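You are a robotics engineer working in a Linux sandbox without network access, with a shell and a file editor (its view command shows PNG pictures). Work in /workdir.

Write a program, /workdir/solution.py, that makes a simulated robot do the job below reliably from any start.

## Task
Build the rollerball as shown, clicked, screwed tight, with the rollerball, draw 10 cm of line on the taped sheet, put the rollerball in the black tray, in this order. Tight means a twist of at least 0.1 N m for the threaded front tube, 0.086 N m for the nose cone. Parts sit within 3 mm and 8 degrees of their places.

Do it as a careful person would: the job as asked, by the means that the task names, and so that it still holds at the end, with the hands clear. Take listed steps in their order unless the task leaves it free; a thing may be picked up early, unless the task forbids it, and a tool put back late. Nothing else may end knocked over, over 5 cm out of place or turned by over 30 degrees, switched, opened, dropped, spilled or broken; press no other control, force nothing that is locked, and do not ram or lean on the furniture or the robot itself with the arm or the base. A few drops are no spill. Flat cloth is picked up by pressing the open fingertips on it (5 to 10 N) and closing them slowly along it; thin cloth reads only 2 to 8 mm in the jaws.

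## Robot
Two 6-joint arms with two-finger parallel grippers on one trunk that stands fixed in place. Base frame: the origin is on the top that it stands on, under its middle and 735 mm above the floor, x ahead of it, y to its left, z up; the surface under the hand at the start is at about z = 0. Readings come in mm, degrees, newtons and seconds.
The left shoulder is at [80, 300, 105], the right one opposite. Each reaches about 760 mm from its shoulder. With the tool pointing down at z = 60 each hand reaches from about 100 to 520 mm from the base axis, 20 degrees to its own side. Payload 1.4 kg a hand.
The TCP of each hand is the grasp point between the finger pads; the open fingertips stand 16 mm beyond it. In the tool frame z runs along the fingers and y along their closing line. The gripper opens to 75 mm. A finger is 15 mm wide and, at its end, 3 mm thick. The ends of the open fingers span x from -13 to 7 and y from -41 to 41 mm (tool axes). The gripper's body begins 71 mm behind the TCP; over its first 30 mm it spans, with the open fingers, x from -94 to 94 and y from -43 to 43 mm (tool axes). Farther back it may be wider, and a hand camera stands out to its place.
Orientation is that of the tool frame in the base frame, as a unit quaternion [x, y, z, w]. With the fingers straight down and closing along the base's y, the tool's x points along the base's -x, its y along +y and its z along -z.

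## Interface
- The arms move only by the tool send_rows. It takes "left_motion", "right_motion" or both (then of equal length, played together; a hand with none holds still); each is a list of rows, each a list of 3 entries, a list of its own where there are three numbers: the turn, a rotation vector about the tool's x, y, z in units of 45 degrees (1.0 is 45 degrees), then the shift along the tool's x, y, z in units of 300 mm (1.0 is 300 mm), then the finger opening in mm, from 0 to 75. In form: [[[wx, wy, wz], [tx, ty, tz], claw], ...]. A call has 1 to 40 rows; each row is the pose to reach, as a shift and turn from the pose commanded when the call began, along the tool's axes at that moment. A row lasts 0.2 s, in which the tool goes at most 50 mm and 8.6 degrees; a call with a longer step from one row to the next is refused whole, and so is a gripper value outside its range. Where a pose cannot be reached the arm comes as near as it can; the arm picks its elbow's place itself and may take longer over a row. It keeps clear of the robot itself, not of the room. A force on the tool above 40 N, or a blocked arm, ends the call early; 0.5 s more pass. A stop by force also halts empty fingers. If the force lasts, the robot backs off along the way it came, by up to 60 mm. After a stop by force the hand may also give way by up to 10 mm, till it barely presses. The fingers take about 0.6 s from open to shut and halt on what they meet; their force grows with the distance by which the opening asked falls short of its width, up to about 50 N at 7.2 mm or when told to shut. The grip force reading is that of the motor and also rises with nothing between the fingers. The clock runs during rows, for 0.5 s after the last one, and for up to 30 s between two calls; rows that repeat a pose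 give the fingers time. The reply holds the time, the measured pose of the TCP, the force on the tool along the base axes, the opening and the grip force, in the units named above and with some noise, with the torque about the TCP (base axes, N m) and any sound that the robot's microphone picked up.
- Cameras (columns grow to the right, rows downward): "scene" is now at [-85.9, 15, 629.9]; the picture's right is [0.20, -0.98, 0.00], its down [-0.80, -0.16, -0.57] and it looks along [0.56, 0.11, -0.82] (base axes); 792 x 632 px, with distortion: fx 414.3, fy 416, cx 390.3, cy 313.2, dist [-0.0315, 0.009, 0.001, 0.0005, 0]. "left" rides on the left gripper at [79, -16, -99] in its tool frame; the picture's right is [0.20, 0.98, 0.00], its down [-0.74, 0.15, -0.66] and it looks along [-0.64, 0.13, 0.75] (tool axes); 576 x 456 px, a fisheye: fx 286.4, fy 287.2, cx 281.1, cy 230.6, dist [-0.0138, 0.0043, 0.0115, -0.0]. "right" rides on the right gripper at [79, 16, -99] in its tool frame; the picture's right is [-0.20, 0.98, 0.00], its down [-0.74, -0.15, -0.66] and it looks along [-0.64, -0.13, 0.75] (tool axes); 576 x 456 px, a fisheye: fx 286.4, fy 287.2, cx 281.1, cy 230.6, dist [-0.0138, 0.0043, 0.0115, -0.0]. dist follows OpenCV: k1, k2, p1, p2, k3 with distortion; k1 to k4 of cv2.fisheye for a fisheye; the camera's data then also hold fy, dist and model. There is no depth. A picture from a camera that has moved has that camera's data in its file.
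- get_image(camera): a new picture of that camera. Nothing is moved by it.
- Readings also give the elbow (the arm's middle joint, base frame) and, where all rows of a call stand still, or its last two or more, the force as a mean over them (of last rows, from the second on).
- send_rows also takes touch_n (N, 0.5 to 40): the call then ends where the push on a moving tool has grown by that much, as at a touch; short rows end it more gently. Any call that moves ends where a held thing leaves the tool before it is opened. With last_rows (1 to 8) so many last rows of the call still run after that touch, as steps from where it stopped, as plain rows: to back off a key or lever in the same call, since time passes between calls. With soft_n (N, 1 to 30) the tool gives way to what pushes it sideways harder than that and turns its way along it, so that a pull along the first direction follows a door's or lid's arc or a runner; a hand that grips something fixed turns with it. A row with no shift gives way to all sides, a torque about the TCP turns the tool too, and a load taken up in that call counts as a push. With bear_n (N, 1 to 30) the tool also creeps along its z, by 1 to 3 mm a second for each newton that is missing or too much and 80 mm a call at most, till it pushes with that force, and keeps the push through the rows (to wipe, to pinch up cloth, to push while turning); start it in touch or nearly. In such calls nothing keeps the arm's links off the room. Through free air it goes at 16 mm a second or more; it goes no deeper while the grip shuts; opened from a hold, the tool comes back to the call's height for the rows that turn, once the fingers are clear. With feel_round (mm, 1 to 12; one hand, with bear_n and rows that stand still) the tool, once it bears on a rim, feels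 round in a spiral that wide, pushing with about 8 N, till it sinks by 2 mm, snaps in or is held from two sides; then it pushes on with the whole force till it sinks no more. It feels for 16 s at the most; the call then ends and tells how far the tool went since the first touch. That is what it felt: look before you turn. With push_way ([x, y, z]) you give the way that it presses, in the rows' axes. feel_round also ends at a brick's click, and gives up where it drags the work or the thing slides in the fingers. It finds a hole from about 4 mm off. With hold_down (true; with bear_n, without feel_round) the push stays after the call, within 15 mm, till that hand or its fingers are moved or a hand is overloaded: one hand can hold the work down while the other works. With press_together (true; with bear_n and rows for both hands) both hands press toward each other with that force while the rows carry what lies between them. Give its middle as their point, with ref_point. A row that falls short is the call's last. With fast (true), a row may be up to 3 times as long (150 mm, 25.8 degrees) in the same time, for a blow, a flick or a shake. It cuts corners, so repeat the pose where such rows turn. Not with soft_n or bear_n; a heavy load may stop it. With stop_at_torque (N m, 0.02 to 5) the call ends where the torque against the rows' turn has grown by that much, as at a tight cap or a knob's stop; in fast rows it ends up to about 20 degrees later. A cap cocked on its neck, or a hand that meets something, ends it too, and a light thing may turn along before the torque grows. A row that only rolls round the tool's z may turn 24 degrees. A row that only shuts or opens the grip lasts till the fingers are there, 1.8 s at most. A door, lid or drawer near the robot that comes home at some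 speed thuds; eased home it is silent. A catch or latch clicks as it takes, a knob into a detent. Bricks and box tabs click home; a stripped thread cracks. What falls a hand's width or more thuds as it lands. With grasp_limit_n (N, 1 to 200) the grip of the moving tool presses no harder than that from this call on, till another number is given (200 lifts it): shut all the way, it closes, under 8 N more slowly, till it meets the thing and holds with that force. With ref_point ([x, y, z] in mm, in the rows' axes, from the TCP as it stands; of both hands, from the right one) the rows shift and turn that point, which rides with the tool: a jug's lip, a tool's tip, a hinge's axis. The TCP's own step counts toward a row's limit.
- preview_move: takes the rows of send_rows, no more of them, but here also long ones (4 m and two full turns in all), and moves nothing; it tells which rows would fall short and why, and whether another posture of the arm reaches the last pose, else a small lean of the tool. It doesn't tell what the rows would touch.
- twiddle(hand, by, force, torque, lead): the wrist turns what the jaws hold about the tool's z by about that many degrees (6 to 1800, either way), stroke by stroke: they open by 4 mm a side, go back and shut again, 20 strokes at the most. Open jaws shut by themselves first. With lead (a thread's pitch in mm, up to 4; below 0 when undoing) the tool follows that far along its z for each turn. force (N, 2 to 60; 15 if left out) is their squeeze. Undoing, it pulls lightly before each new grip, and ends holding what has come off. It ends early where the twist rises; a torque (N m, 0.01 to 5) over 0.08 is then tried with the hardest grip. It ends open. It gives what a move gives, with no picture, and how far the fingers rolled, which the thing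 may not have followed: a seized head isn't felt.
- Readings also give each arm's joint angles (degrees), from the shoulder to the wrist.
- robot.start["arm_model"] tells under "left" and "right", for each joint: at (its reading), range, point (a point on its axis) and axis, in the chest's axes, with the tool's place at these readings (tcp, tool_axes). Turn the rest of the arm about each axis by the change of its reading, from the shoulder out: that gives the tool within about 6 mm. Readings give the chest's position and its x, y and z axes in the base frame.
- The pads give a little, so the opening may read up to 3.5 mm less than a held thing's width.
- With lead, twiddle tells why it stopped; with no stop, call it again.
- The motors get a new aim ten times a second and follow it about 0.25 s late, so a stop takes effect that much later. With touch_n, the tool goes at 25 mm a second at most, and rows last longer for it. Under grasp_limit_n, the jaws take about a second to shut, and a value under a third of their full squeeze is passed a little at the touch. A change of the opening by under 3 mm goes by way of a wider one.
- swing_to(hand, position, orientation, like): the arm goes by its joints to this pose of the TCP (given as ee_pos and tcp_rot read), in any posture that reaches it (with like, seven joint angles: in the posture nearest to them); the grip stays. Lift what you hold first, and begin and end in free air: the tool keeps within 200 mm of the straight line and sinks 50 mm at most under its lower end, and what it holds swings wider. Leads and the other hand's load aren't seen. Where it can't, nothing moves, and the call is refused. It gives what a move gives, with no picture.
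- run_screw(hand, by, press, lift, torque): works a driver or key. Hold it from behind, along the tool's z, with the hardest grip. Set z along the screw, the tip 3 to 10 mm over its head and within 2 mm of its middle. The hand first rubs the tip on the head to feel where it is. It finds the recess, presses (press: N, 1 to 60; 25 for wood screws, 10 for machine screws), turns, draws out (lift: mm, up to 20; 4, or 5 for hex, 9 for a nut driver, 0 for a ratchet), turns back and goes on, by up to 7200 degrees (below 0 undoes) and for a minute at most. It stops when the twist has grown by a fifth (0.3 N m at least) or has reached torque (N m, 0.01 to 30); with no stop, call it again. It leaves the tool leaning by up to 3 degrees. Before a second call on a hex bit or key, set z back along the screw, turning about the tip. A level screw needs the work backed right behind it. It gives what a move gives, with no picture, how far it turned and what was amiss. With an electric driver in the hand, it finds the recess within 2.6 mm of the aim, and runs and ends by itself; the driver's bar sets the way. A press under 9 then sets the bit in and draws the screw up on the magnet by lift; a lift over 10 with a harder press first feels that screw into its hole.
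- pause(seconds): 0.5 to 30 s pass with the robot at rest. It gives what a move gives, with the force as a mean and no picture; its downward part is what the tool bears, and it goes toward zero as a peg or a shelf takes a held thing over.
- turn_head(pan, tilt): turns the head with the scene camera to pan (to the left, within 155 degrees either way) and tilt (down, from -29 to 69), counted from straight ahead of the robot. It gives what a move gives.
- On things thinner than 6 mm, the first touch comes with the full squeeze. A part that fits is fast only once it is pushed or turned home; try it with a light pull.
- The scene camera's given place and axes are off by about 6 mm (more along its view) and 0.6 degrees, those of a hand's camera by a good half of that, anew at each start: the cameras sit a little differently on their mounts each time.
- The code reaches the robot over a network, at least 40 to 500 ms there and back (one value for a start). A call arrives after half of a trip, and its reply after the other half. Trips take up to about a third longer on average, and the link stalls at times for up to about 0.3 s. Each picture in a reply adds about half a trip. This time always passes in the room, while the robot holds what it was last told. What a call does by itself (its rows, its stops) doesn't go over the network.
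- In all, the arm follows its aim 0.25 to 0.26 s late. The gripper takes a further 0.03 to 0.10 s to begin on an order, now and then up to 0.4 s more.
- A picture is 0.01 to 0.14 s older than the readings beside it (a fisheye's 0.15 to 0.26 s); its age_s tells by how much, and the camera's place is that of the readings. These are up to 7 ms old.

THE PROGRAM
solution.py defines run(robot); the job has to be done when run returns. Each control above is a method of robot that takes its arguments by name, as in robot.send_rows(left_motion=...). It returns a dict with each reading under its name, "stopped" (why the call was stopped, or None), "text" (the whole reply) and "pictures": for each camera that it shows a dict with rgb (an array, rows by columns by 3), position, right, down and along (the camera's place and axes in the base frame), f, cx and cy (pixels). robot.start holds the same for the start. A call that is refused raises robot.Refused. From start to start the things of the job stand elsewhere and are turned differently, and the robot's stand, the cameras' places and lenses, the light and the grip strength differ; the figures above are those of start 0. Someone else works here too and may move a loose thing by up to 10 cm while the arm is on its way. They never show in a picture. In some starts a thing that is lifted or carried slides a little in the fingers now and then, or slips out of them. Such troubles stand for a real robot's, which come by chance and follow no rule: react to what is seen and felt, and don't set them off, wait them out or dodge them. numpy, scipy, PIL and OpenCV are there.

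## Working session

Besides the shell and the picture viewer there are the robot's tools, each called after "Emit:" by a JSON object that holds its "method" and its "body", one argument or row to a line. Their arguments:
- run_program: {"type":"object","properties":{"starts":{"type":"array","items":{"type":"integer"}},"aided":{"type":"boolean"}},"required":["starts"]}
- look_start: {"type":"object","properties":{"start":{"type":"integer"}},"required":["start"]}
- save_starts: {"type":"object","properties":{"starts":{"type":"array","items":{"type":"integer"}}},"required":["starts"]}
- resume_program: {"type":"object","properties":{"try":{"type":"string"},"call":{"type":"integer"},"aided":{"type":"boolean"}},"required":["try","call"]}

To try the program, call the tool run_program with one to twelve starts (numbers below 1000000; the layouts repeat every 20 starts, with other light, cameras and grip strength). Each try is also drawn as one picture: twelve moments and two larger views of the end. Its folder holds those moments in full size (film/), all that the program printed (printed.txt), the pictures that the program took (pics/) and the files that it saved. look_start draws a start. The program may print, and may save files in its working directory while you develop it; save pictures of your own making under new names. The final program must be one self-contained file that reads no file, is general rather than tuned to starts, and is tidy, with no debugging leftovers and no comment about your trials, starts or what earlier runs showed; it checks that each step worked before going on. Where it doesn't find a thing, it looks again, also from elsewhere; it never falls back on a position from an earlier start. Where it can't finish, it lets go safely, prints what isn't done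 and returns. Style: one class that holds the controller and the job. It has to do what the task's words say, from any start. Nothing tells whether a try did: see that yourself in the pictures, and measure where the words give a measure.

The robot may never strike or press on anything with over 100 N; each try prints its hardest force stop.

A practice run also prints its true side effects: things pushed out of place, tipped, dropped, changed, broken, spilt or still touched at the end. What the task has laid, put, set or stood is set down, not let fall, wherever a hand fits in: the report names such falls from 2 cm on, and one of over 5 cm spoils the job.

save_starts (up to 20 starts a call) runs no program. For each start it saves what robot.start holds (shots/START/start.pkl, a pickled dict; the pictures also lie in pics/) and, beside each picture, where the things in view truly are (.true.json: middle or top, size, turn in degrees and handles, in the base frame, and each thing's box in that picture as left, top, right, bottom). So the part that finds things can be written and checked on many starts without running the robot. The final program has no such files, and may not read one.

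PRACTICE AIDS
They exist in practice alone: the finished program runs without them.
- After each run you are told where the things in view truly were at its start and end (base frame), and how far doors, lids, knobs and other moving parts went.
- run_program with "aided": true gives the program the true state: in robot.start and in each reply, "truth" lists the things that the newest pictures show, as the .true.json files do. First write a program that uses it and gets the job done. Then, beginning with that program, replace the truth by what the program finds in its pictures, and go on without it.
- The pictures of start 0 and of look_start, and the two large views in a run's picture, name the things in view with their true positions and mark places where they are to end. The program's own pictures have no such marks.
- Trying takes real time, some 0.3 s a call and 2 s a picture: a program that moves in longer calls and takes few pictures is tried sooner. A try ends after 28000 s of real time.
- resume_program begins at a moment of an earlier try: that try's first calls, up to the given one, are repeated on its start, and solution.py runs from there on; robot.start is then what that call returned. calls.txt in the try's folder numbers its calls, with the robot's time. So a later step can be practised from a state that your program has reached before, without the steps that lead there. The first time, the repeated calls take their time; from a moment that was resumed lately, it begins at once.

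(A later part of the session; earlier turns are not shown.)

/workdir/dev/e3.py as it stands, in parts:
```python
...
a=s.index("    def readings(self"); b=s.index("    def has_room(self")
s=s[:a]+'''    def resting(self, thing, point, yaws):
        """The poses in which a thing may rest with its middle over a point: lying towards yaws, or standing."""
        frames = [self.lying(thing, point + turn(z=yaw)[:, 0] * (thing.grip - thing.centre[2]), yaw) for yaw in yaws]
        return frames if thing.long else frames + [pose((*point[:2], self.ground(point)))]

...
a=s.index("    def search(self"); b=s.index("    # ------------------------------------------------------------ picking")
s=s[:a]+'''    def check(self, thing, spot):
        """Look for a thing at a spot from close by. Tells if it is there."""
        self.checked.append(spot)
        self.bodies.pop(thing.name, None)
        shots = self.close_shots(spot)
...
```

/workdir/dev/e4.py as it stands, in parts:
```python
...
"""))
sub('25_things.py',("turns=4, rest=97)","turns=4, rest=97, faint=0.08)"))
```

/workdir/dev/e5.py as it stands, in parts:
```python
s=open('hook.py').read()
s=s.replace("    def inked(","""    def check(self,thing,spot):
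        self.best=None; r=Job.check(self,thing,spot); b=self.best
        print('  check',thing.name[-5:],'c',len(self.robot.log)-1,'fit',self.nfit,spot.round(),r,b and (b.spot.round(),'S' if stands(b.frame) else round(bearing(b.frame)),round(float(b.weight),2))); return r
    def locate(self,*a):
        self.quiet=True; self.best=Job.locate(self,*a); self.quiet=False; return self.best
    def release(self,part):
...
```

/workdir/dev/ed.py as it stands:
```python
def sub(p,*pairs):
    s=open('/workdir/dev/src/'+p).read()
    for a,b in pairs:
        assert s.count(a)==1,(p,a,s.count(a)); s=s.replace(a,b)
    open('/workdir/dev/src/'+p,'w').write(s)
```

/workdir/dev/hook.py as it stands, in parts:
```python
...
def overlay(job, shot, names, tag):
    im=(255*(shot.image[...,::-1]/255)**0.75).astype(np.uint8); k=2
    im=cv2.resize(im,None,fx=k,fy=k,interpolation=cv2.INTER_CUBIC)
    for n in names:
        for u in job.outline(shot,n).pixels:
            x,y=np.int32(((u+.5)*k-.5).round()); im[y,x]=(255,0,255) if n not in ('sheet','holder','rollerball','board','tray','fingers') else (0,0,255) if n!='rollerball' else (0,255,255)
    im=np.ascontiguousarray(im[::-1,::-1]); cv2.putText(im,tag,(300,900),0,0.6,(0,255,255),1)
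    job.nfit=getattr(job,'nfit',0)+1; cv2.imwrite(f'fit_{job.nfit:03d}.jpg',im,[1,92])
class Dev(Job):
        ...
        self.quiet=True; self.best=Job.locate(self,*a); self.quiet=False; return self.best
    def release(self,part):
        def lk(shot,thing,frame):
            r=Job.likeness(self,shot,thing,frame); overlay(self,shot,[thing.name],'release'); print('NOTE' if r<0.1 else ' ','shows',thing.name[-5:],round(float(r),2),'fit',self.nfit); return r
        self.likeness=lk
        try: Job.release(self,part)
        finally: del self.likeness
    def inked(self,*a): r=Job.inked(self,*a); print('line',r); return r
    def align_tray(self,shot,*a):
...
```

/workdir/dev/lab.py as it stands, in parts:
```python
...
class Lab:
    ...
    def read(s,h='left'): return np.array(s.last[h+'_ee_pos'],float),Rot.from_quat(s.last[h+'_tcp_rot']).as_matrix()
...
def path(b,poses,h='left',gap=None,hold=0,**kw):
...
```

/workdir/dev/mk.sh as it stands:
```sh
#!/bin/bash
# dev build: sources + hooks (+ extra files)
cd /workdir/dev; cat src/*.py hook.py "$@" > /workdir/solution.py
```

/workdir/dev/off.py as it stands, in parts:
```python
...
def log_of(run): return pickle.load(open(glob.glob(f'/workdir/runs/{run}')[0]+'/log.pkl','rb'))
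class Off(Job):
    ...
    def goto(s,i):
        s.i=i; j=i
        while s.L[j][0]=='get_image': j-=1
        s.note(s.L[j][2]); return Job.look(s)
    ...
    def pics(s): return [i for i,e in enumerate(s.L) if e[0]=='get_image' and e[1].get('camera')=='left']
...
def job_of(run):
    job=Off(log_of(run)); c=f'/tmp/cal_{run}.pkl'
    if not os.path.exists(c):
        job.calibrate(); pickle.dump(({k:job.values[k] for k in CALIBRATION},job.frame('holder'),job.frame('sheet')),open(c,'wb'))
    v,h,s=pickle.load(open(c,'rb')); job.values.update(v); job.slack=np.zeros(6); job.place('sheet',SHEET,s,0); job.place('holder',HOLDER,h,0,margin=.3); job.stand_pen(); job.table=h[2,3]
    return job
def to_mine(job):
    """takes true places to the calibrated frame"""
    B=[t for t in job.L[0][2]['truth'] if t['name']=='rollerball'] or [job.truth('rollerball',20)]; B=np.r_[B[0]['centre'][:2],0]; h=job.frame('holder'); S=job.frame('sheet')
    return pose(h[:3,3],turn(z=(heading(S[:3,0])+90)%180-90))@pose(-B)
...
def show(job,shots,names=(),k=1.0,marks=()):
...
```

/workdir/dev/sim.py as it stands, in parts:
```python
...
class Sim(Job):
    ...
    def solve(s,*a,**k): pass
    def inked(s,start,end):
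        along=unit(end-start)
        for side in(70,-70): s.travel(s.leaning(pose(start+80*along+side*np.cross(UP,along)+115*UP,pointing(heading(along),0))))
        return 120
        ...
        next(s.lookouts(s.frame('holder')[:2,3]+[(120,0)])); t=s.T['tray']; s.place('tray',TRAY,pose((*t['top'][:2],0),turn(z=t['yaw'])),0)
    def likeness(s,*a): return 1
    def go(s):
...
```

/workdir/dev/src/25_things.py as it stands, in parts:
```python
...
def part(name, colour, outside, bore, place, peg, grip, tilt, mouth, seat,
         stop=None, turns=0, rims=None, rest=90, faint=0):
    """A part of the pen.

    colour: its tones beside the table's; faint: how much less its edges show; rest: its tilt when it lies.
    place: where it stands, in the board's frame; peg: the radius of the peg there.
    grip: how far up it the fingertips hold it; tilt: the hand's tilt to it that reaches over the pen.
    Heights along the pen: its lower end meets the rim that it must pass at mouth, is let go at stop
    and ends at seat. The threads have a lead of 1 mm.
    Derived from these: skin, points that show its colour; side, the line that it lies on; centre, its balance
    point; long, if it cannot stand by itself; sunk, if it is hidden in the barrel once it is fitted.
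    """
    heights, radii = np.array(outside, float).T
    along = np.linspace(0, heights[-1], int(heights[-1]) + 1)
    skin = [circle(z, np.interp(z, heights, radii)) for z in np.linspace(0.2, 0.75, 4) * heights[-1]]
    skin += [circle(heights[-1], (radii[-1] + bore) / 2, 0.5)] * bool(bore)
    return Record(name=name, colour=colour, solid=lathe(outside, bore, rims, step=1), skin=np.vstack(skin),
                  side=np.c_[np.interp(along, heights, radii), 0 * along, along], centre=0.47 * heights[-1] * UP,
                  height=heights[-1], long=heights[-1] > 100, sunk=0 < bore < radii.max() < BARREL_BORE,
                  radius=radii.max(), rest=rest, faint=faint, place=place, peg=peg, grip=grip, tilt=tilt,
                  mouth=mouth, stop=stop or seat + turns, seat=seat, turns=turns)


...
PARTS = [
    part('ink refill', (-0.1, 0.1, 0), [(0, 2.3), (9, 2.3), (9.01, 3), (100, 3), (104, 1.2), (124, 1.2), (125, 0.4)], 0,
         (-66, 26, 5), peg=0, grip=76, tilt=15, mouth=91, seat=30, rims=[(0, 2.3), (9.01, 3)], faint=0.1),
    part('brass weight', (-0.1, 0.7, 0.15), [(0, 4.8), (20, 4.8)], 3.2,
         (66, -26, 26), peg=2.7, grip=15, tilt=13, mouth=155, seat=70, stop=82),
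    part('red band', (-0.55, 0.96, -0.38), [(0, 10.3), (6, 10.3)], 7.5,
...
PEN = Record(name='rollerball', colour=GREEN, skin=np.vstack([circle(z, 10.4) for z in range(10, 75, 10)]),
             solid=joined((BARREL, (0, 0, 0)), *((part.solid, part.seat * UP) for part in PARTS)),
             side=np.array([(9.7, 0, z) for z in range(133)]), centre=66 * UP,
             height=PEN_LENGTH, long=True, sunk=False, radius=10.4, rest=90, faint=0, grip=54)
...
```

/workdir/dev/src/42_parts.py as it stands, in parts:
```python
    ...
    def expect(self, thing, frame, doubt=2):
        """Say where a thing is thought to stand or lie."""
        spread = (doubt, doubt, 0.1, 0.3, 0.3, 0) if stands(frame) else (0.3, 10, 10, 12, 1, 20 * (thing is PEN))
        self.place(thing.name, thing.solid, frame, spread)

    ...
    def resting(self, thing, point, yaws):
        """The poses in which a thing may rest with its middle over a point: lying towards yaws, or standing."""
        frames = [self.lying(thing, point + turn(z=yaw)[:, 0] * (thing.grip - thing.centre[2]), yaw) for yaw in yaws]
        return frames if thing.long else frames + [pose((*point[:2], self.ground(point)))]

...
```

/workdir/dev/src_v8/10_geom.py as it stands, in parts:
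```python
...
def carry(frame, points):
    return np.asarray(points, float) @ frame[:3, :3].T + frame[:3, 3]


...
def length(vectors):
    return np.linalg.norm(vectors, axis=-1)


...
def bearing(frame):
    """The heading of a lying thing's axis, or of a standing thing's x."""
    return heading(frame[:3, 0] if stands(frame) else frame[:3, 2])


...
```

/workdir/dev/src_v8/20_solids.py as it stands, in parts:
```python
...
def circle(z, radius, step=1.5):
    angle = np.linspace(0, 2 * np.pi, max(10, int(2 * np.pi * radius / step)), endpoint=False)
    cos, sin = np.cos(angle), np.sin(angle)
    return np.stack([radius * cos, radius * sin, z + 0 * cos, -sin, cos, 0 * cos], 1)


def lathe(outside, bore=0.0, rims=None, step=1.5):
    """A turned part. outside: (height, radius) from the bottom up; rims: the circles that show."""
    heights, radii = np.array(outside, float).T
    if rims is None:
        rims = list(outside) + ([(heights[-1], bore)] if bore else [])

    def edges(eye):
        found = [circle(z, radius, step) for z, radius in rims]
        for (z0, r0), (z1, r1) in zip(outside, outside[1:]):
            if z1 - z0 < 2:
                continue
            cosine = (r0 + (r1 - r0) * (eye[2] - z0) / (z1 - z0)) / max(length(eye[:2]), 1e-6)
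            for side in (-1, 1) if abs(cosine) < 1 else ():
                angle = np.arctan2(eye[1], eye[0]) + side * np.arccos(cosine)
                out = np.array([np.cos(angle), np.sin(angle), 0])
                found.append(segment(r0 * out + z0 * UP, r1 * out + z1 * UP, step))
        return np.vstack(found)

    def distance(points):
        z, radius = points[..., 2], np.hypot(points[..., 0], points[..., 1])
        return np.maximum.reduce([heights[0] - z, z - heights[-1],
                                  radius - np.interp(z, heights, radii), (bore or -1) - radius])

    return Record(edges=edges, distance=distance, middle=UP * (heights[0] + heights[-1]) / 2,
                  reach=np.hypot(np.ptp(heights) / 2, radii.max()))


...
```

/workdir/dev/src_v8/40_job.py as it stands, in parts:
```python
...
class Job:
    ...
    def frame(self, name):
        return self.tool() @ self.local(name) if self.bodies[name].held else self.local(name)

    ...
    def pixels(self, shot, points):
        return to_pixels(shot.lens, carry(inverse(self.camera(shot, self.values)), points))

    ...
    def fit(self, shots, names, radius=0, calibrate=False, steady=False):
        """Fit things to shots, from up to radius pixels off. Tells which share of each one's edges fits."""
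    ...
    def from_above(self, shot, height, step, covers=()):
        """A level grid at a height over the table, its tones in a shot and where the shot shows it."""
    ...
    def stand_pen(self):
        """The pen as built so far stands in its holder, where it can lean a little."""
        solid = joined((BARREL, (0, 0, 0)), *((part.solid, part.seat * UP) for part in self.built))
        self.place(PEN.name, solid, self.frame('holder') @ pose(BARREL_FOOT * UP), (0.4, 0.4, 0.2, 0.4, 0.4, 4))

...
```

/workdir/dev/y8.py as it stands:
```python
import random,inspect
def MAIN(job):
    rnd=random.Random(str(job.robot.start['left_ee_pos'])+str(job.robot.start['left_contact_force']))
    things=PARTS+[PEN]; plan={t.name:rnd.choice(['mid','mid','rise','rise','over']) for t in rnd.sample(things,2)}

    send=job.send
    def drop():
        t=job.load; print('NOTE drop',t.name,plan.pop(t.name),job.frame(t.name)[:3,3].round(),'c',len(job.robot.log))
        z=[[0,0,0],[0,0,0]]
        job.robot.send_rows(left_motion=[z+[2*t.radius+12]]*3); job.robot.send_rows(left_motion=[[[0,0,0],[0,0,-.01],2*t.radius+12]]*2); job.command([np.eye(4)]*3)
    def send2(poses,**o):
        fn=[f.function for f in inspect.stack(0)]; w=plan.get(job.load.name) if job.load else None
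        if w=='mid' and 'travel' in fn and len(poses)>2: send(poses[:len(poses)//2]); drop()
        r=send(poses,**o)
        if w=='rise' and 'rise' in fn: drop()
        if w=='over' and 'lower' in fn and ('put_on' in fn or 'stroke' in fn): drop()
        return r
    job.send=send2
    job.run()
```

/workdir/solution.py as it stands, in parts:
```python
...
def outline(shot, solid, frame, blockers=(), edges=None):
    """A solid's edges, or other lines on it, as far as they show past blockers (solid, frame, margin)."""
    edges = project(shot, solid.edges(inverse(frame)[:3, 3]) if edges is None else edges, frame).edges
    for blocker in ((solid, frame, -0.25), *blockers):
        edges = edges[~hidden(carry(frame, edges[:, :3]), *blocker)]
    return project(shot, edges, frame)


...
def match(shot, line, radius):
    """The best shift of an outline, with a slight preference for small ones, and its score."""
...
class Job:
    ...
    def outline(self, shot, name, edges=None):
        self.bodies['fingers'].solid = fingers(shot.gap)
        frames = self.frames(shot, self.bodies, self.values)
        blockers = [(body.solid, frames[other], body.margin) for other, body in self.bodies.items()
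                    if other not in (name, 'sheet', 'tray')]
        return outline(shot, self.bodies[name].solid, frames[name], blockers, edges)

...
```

```bash
cd /workdir/dev; cat > t61.py <<'E'
from off import *
import off
CONE=PARTS[-1]; TUBE=PARTS[3]
S={'nose cone':[CONE.solid,lathe([(0, 8.8), (8, 8.8), (25, 2.7)],1.3,[(0,8.8),(0,5.1),(25,2.7),(25,1.3)],step=1),lathe([(0, 8.8), (8, 8.8), (25, 2.7)],1.3,[(0,8.8),(0,5.1),(0,6),(25,2.7),(25,1.3)],step=1)]}
cases=[]
for d in sorted(glob.glob('../runs/0[34]*')):
    run=d.split('/')[-1]
    if not os.path.exists(d+'/log.pkl') or not os.path.exists(d+'/out.txt') or 'nose cone' not in open(d+'/out.txt').read(): continue
    L=log_of(run); hits=[]
    for i,e in enumerate(L):
        if e[0]=='get_image':
            t=[t for t in e[2].get('truth',[]) if t['name']=='nose cone']
            if t and t[0]['tilt']>80 and t[0]['centre'][2]<9 and length(np.array(e[2]['pictures']['left']['position'])-t[0]['centre'])<200: hits.append((i,t[0]['centre'],t[0]['yaw']))
    if hits: print(run,hits,flush=True); cases.append((run,hits))
pickle.dump(cases,open('/tmp/cones.pkl','wb'))
E
timeout 570 python3 t61.py
```

```text
031_start213 [(45, [270.0, 227.0, 7.0], -47.0), (62, [270.0, 227.0, 7.0], -47.0), (66, [270.0, 227.0, 7.0], -47.0), (70, [270.0, 227.0, 7.0], -47.0), (86, [270.0, 227.0, 7.0], -47.0), (90, [270.0, 227.0, 7.0], -47.0), (94, [270.0, 227.0, 7.0], -47.0), (107, [270.0, 227.0, 7.0], -47.0)]
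031_start233 [(34, [270.0, 227.0, 7.0], -47.0)]
032_start313 [(32, [270.0, 227.0, 7.0], -47.0), (58, [270.0, 227.0, 7.0], -47.0), (60, [270.0, 227.0, 7.0], -47.0), (93, [270.0, 227.0, 7.0], -47.0), (95, [270.0, 227.0, 7.0], -47.0), (121, [270.0, 227.0, 7.0], -47.0), (193, [270.0, 227.0, 7.0], -47.0), (195, [270.0, 227.0, 7.0], -47.0), (225, [270.0, 227.0, 7.0], -47.0), (227, [270.0, 227.0, 7.0], -47.0), (253, [270.0, 227.0, 7.0], -47.0), (276, [270.0, 227.0, 7.0], -47.0), (280, [270.0, 227.0, 7.0], -47.0), (284, [270.0, 227.0, 7.0], -47.0), (288, [270.0, 227.0, 7.0], -47.0), (301, [270.0, 227.0, 7.0], -47.0), (305, [270.0, 227.0, 7.0], -47.0), (313, [270.0, 227.0, 7.0], -47.0), (326, [270.0, 227.0, 7.0], -47.0), (379, [270.0, 227.0, 7.0], -47.0), (387, [270.0, 227.0, 7.0], -47.0), (440, [270.0, 227.0, 7.0], -47.0), (464, [270.0, 227.0, 7.0], -47.0)]
033_start413 [(60, [270.0, 227.0, 7.0], -47.0), (62, [270.0, 227.0, 7.0], -47.0), (102, [270.0, 227.0, 7.0], -47.0), (114, [270.0, 227.0, 7.0], -47.0)]
036_start413 [(57, [270.0, 227.0, 7.0], -47.0), (59, [270.0, 227.0, 7.0], -47.0), (87, [270.0, 227.0, 7.0], -47.0), (89, [270.0, 227.0, 7.0], -47.0), (119, [270.0, 227.0, 7.0], -47.0), (200, [270.0, 227.0, 7.0], -47.0), (202, [270.0, 227.0, 7.0], -47.0), (235, [270.0, 227.0, 7.0], -47.0), (237, [270.0, 227.0, 7.0], -47.0), (268, [270.0, 227.0, 7.0], -47.0), (291, [270.0, 227.0, 7.0], -47.0), (295, [270.0, 227.0, 7.0], -47.0), (299, [270.0, 227.0, 7.0], -47.0), (303, [270.0, 227.0, 7.0], -47.0), (308, [270.0, 227.0, 7.0], -47.0), (311, [270.0, 227.0, 7.0], -47.0), (332, [254.0, -17.0, 7.0], -47.0)]
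037_start613 [(32, [270.0, 227.0, 7.0], -47.0), (130, [270.0, 227.0, 7.0], -47.0), (132, [270.0, 227.0, 7.0], -47.0), (157, [270.0, 227.0, 7.0], -47.0), (159, [270.0, 227.0, 7.0], -47.0), (180, [270.0, 227.0, 7.0], -47.0), (184, [270.0, 227.0, 7.0], -47.0), (188, [270.0, 227.0, 7.0], -47.0), (191, [270.0, 227.0, 7.0], -47.0), (197, [270.0, 227.0, 7.0], -47.0), (232, [270.0, 227.0, 7.0], -47.0), (234, [270.0, 227.0, 7.0], -47.0), (236, [270.0, 227.0, 7.0], -47.0), (238, [270.0, 227.0, 7.0], -47.0), (250, [270.0, 227.0, 7.0], -47.0), (252, [270.0, 227.0, 7.0], -47.0), (255, [270.0, 227.0, 7.0], -47.0), (264, [270.0, 227.0, 7.0], -47.0), (266, [270.0, 227.0, 7.0], -47.0), (268, [270.0, 227.0, 7.0], -47.0), (277, [270.0, 227.0, 7.0], -47.0), (279, [270.0, 227.0, 7.0], -47.0), (282, [270.0, 227.0, 7.0], -47.0), (291, [270.0, 227.0, 7.0], -47.0), (293, [270.0, 227.0, 7.0], -47.0), (296, [270.0, 227.0, 7.0], -47.0), (308, [270.0, 227.0, 7.0], -47.0), (310, [270.0, 227.0, 7.0], -47.0), (313, [270.0, 227.0, 7.0], -47.0), (322, [270.0, 227.0, 7.0], -47.0), (324, [270.0, 227.0, 7.0], -47.0), (327, [270.0, 227.0, 7.0], -47.0), (336, [270.0, 227.0, 7.0], -47.0), (338, [270.0, 227.0, 7.0], -47.0), (351, [270.0, 227.0, 7.0], -47.0), (361, [270.0, 227.0, 7.0], -47.0), (370, [270.0, 227.0, 7.0], -47.0), (372, [270.0, 227.0, 7.0], -47.0), (376, [270.0, 227.0, 7.0], -47.0), (378, [270.0, 227.0, 7.0], -47.0), (381, [270.0, 227.0, 7.0], -47.0), (390, [270.0, 227.0, 7.0], -47.0), (392, [270.0, 227.0, 7.0], -47.0), (394, [270.0, 227.0, 7.0], -47.0), (396, [270.0, 227.0, 7.0], -47.0), (399, [270.0, 227.0, 7.0], -47.0), (408, [270.0, 227.0, 7.0], -47.0), (410, [270.0, 227.0, 7.0], -47.0), (414, [270.0, 227.0, 7.0], -47.0), (418, [270.0, 227.0, 7.0], -47.0), (420, [270.0, 227.0, 7.0], -47.0), (423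, [270.0, 227.0, 7.0], -47.0), (425, [270.0, 227.0, 7.0], -47.0), (434, [270.0, 227.0, 7.0], -47.0), (436, [270.0, 227.0, 7.0], -47.0), (440, [270.0, 227.0, 7.0], -47.0), (444, [270.0, 227.0, 7.0], -47.0), (453, [270.0, 227.0, 7.0], -47.0), (455, [270.0, 227.0, 7.0], -47.0), (460, [270.0, 227.0, 7.0], -47.0), (462, [270.0, 227.0, 7.0], -47.0), (471, [270.0, 227.0, 7.0], -47.0), (473, [270.0, 227.0, 7.0], -47.0), (488, [270.0, 227.0, 7.0], -47.0)]
038_start713 [(30, [270.0, 227.0, 7.0], -47.0), (32, [270.0, 227.0, 7.0], -47.0), (56, [270.0, 227.0, 7.0], -47.0), (61, [270.0, 227.0, 7.0], -47.0), (63, [270.0, 227.0, 7.0], -47.0), (91, [270.0, 227.0, 7.0], -47.0), (93, [270.0, 227.0, 7.0], -47.0), (127, [270.0, 227.0, 7.0], -47.0), (205, [270.0, 227.0, 7.0], -47.0), (207, [270.0, 227.0, 7.0], -47.0), (232, [270.0, 227.0, 7.0], -47.0), (234, [270.0, 227.0, 7.0], -47.0), (263, [270.0, 227.0, 7.0], -47.0), (286, [270.0, 227.0, 7.0], -47.0), (290, [270.0, 227.0, 7.0], -47.0), (295, [270.0, 227.0, 7.0], -47.0), (298, [270.0, 227.0, 7.0], -47.0), (319, [246.0, -12.0, 7.0], -58.0)]
039_start805 [(329, [156.0, 299.0, 7.0], -89.0), (333, [156.0, 299.0, 7.0], -89.0), (398, [156.0, 299.0, 7.0], -89.0)]
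040_start833 [(32, [270.0, 227.0, 7.0], -47.0), (50, [270.0, 227.0, 7.0], -47.0), (55, [270.0, 227.0, 7.0], -47.0), (57, [270.0, 227.0, 7.0], -47.0), (82, [270.0, 227.0, 7.0], -47.0), (121, [270.0, 227.0, 7.0], -47.0), (193, [270.0, 227.0, 7.0], -47.0), (195, [270.0, 227.0, 7.0], -47.0), (225, [270.0, 227.0, 7.0], -47.0), (227, [270.0, 227.0, 7.0], -47.0), (260, [270.0, 227.0, 7.0], -47.0), (283, [270.0, 227.0, 7.0], -47.0), (287, [270.0, 227.0, 7.0], -47.0), (292, [270.0, 227.0, 7.0], -47.0), (297, [270.0, 227.0, 7.0], -47.0)]
```

```bash
cd /workdir/dev; cat > t62.py <<'E'
from off import *
CONE=PARTS[-1]
O=[(0, 8.8), (8, 8.8), (25, 2.7)]
S=[CONE.solid,lathe(O,1.3,[(0,8.8),(0,5.1),(25,2.7),(25,1.3)],step=1),lathe(O,1.3,[(0,8.8),(0,5.1),(0,6),(25,2.7),(25,1.3)],step=1)]
rows=[[],[],[]]
for run,cs in (('040_start833',(292,297)),('038_start713',(295,298)),('036_start413',(303,308,311)),('032_start313',(288,313))):
    job=job_of(run); M=to_mine(job); job.built=PARTS[:6]; job.stand_pen()
    for c in cs:
        out=[]
        for k,sol in enumerate(S):
            CONE.solid=sol; job.slack=np.zeros(6); s=job.goto(c); p=carry(M,(270,227,0))
            f=job.resting(CONE,p,[-137])[0]; job.expect(CONE,f)
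            r=job.fit([s],[CONE.name],radius=25)[CONE.name]; g=job.frame(CONE.name)
            out.append((round(float(r),2),(carry(g,CONE.centre)-carry(f,CONE.centre)).round(1)[:2].tolist(),round(bearing(g))))
            show(job,[s],[CONE.name],k=2.5); im=cv2.imread('/workdir/v/a.png'); u=(np.array(s.image.shape[1::-1])-job.pixels(s,carry(f,CONE.centre)))*2.5; x,y=np.int32(u)
            im=np.pad(im,((100,100),(100,100),(0,0))); rows[k].append(im[y:y+200,x:x+200])
        print(run,c,*out,flush=True)
cv2.imwrite('/workdir/v/a.png',np.vstack([np.hstack(r) for r in rows]))
E
timeout 570 python3 t62.py
```

```text
040_start833 292 (0.19, [10.4, 10.8], -130) (0.35, [1.3, -0.0], -134) (0.3, [-0.5, 0.1], -136)
040_start833 297 (0.61, [0.0, -2.0], -137) (0.65, [-0.6, -0.9], -136) (0.56, [-0.0, -2.3], -136)
038_start713 295 (0.46, [0.5, 2.4], -136) (0.41, [0.5, 0.8], -132) (0.38, [-1.4, 1.0], -142)
038_start713 298 (0.64, [-0.0, -0.4], -136) (0.62, [-0.4, 0.3], -136) (0.57, [-0.0, -0.4], -136)
036_start413 303 (0.59, [-0.0, -0.6], -137) (0.59, [-0.0, -0.6], -137) (0.59, [-0.0, -0.6], -137)
036_start413 308 (0.27, [9.8, 8.4], -138) (0.49, [0.8, 0.3], -135) (0.43, [0.0, -0.7], -136)
036_start413 311 (0.72, [1.1, -0.2], -136) (0.67, [0.4, 0.7], -136) (0.62, [1.1, -0.4], -136)
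032_start313 288 (0.29, [1.6, -5.2], -142) (0.65, [-1.2, -0.7], -136) (0.73, [-1.2, -0.6], -136)
032_start313 313 (0.0, [0.0, 0.0], -137) (0.0, [0.0, 0.0], -137) (0.0, [0.0, 0.0], -137)Traceback (most recent call last):
  File "/workdir/dev/t62.py", line 18, in <module>
    cv2.imwrite('/workdir/v/a.png',np.vstack([np.hstack(r) for r in rows]))
                                              ~~~~~~~~~^^^
    return _nx.concatenate(arrs, 1, dtype=dtype, casting=casting)
           ~~~~~~~~~~~~~~~^^^^^^^^^^^^^^^^^^^^^^^^^^^^^^^^^^^^^^^
ValueError: all the input array dimensions except for the concatenation axis must match exactly, but along dimension 0, the array at index 0 has size 200 and the array at index 8 has size 100
```

```bash
cd /workdir/dev; python3 - <<'E'
from ed import sub
sub('25_things.py',("""    skin = [circle(z, np.interp""","""    rims = (rims or [*outside, (heights[-1], bore)]) + [(0, peg + 0.6)] * (peg > 0 and heights[-1] > 10).item()
    skin = [circle(z, np.interp"""))
E
python3 - <<'E'
import re
p='/workdir/dev/src/25_things.py'; s=open(p).read()
s=s.replace("""    rims = (rims or [*outside, (heights[-1], bore)]) + [(0, peg + 0.6)] * (peg > 0 and heights[-1] > 10).item()
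""","""    rims = rims or [*outside, (heights[-1], bore)]
    if peg and heights[-1] > 10:
        rims = [*rims, (0, peg + 0.6)]
""")
open(p,'w').write(s)
E
sed -n 18,48p src/25_things.py; grep -n "lathe(" src/*.py | cut -c1-150; cat t52.py
```

```text
def part(name, colour, outside, bore, place, peg, grip, tilt, mouth, seat,
         stop=None, turns=0, rims=None, rest=90, faint=0):
    """A part of the pen.

    colour: its tones beside the table's; faint: how much less its edges show; rest: its tilt when it lies.
    place: where it stands, in the board's frame; peg: the radius of the peg there.
    grip: how far up it the fingertips hold it; tilt: the hand's tilt to it that reaches over the pen.
    Heights along the pen: its lower end meets the rim that it must pass at mouth, is let go at stop
    and ends at seat. The threads have a lead of 1 mm.
    Derived from these: skin, points that show its colour; side, the line that it lies on; centre, its balance
    point; long, if it cannot stand by itself; sunk, if it is hidden in the barrel once it is fitted.
    """
    heights, radii = np.array(outside, float).T
    along = np.linspace(0, heights[-1], int(heights[-1]) + 1)
    rims = rims or [*outside, (heights[-1], bore)]
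    if peg and heights[-1] > 10:
        rims = [*rims, (0, peg + 0.6)]
    skin = [circle(z, np.interp(z, heights, radii)) for z in np.linspace(0.2, 0.75, 4) * heights[-1]]
    skin += [circle(heights[-1], (radii[-1] + bore) / 2, 0.5)] * bool(bore)
    return Record(name=name, colour=colour, solid=lathe(outside, bore, rims, step=1), skin=np.vstack(skin),
                  side=np.c_[np.interp(along, heights, radii), 0 * along, along], centre=0.47 * heights[-1] * UP,
                  height=heights[-1], long=heights[-1] > 100, sunk=0 < bore < radii.max() < BARREL_BORE,
                  radius=radii.max(), rest=rest, faint=faint, place=place, peg=peg, grip=grip, tilt=tilt,
                  mouth=mouth, stop=stop or seat + turns, seat=seat, turns=turns)


GREEN = (-0.7, -0.19, 0.49)
PARTS = [
    part('ink refill', (-0.1, 0.1, 0), [(0, 2.3), (9, 2.3), (9.01, 3), (100, 3), (104, 1.2), (124, 1.2), (125, 0.4)], 0,
src/20_solids.py:18:def lathe(outside, bore=0.0, rims=None, step=1.5):
src/25_things.py:10:SCREW_HEAD = lathe([(6.7, 3.85), (8.05, 3.85)], rims=[(8.05, 3.85)])
src/25_things.py:12:                (lathe([(6.7, 20.75), (33.1, 20.75)], step=2), (0, 0, 0)),
src/25_things.py:17:                (lathe([(75, 7.2), (91, 7.2)], BARREL_BORE, rims=[(91, 7.2), (91, BARREL_BORE)], step=1), (0, 0, 0)))
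src/25_things.py:39:    return Record(name=name, colour=colour, solid=lathe(outside, bore, rims, step=1), skin=np.vstack(skin),
src/25_things.py:66:PEGS = joined(*((lathe([(0, part.peg), (10, part.peg)]), part.place) for part in PARTS if part.peg))
from off import *
import sys
S=pickle.load(open('/tmp/set.pkl','rb')); rng=np.random.default_rng(1)
for e in S:
    if e.pos!=(sys.argv[1]=='p'): continue
    job,M=staged(e.run,e.built); t=(PARTS+[PEN])[e.built]; job.caution=4
    def close(spot):
        shots=[]
        for i in e.idx:
            s=job.goto(i); job.register(s,['board'] if job.on_board(e.spot) else ['sheet','holder']); job.from_above(s,0,3); shots.append(s)
        job.shots=shots; return shots
    job.close_shots=close; loc=job.locate
    def locate(*a): job.best=loc(*a); return job.best
    job.locate=locate; r=job.check(t,e.true+np.r_[rng.uniform(-6,6,2),0] if e.pos else e.spot); f=job.best.frame; job.expect(t,f); T=[]
    for s in job.shots:
        line,skin=job.outline(s,t.name),job.outline(s,t.name,t.skin)
        if len(skin.points)>5 and len(line.points)>5:
            tn=tones(np.median(sample(s.image,skin.pixels),0),job.table_colour); T.append(f'({tn.light:.1f} {tn.warm:.2f} {tn.green:.2f}) s{strangeness(tn,t):.1f} c{clutter(s,line.pixels):.2f}')
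    if e.pos: print(e.run[-3:],t.name[-4:],r,f'{job.best.weight:.2f}','S' if stands(f) else round(bearing(f)),*T)
    else: print(f'{t.name[-4:]} {job.best.weight:.2f}',end='; ')
```

```bash
cd /workdir/dev; python3 - <<'E'
from ed import sub
sub('20_solids.py',("""    if rims is None:
        rims = list(outside) + ([(heights[-1], bore)] if bore else [])
""",""),("for z, radius in rims]","for z, radius in rims or outside]"),
("rims: the circles that show.","rims: the circles that show, if others."))
E
sed -n 18,24p src/20_solids.py; ls /tmp/set.pkl; (timeout 560 python3 t52.py p > /tmp/p.txt 2>&1 &  timeout 560 python3 t52.py n > /tmp/n.txt 2>&1; wait); cut -c1-30 /tmp/p.txt | tr '\n' ';'; echo; cat /tmp/n.txt
```

```text
def lathe(outside, bore=0.0, rims=None, step=1.5):
    """A turned part. outside: (height, radius) from the bottom up; rims: the circles that show, if others."""
    heights, radii = np.array(outside, float).T

    def edges(eye):
        found = [circle(z, radius, step) for z, radius in rims or outside]
        for (z0, r0), (z1, r1) in zip(outside, outside[1:]):
/tmp/set.pkl
713 cone True 0.35 -140 (-0.1 ;713 cone True 0.28 S (-0.3 0.0;718 ring True 0.97 S (0.4 0.03;718 ring True 0.96 S (0.1 0.07;800 fill True 0.37 142 (-0.2 0;800 fill True 0.30 145 (-0.1 0;801 band False -0.01 28 (-0.5 ;801 tube True 0.35 -79 (-0.6 -;801 tube True 0.29 -80 (-0.4 -;803 band True 0.65 S (-0.5 1.1;803 band True 0.72 S (-0.6 1.1;803 eeve True 0.65 -53 (-1.2 0;805 band True 0.69 S (-1.0 1.0;806 cone True 0.36 91 (-0.4 0.;807 tube True 0.32 -69 (-0.5 -;814 band True 0.26 S (-0.7 1.0;814 cone True 0.52 S (-0.6 0.3;815 fill True 0.63 156 (-0.2 0;817 ight False 0.09 S (-0.7 0.;817 band True 0.78 S (-0.8 1.1;817 ring True 0.98 S (0.3 0.06;818 fill True 0.49 -150 (0.0 0;819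 ight True 0.27 S (-0.7 0.7;819 ring True 0.62 -6 (0.2 0.1;
cone -0.15; fill -0.00; cone -0.17; cone 0.08; cone 0.02; cone -0.01; cone 0.09; cone -0.02; cone 0.16; cone 0.13; cone 0.01; cone 0.09; cone 0.05; cone -0.11; cone -0.04; cone -0.11; cone -0.04; fill 0.02; fill 0.00; fill 0.05; ring -0.00; fill 0.00; fill -0.00; ring 0.08; ring -0.16; 
```

```bash
cd /workdir/dev; python3 - <<'E'
s=open('hook.py').read()
a=s.index("    def release(self,part):"); b=s.index("    def inked(")
s=s[:a]+'''    def release(self,part):
        def lk(shot,thing,frame):
            r=Job.likeness(self,shot,thing,frame); e=match(shot,self.outline(shot,thing.name),6)[1]; overlay(self,shot,[thing.name],'release'); print('NOTE' if r+e<0.45 else ' ','shows',thing.name[-5:],round(float(r+e),2),'fit',self.nfit); return r
        self.likeness=lk
        try: Job.release(self,part)
        finally: del self.likeness
'''+s[b:]
open('hook.py','w').write(s)
E
timeout 300 python3 sim.py "[0,13]"; rm -rf src_v8; cp -r src src_v8; ./mk.sh y8.py; python3 -c "import ast;ast.parse(open('/workdir/solution.py').read())"
```

```text
Traceback (most recent call last):
  File "/workdir/dev/sim.py", line 69, in <module>
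    j=Sim(truth(n)); j.go(); print(n,*dict.fromkeys(j.notes),j.worst,flush=True)
                     ~~~~^^
  File "/workdir/dev/sim.py", line 60, in go
    for p in PARTS[len(s.built):]: s.cur=p; s.fit_part(p)
                                            ~~~~~~~~~~^^^
  File "<string>", line 1543, in fit_part
  File "<string>", line 1488, in put_on
  File "<string>", line 1461, in release
  File "<string>", line 823, in outline
AttributeError: 'types.SimpleNamespace' object has no attribute 'gap'
```

```bash
cd /workdir/dev; sed -i "s/^    def likeness(s,\*a): return 1/    def release(s,part): s.set_fingers(2*part.radius+14); s.place(part.name,part.solid,s.frame(PEN.name)@pose((part.seat+part.turns)*UP),0)/" sim.py; timeout 300 python3 sim.py "[0,13]"; cat > t63.py <<'E'
from off import *
import re
for run in ('040_start820','040_start832'):
    job=job_of(run); txt=open('../runs/'+run+'/out.txt').read(); P=job.pics(); job.from_above(job.goto(P[11]),0,3)
    last=lambda tag: int(re.findall(r'held +'+tag+r' c (\d+)',txt)[-1])
    job.set_fingers=lambda *a:None
    for k,tag in ((4,'leeve'),(5,'ring')):
        job.built=PARTS[:k]; job.stand_pen(); job.slack=np.zeros(6); job.fit([job.goto(last(tag))],['sheet','holder',PEN.name],radius=8); job.sounds=''; job.release(PARTS[k]); print(run,tag,'ok'); del job.bodies[PARTS[k].name]
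E
timeout 200 python3 t63.py
```

```text
0 boardlooks5 traylooks5 overboard1 ight.pick#4t13 pitch120 {}
13 alib.calibrate#2 boardlooks4 traylooks5 overboard1 fill.pick#35t5 cone.pick#3t0 cone.put_on#3 ball.pick#1t45 ball.lay#5t-155r-4 pitch120 {}
040_start820 leeve ok
040_start820 ring ok
040_start832 leeve ok
040_start832 ring ok
```

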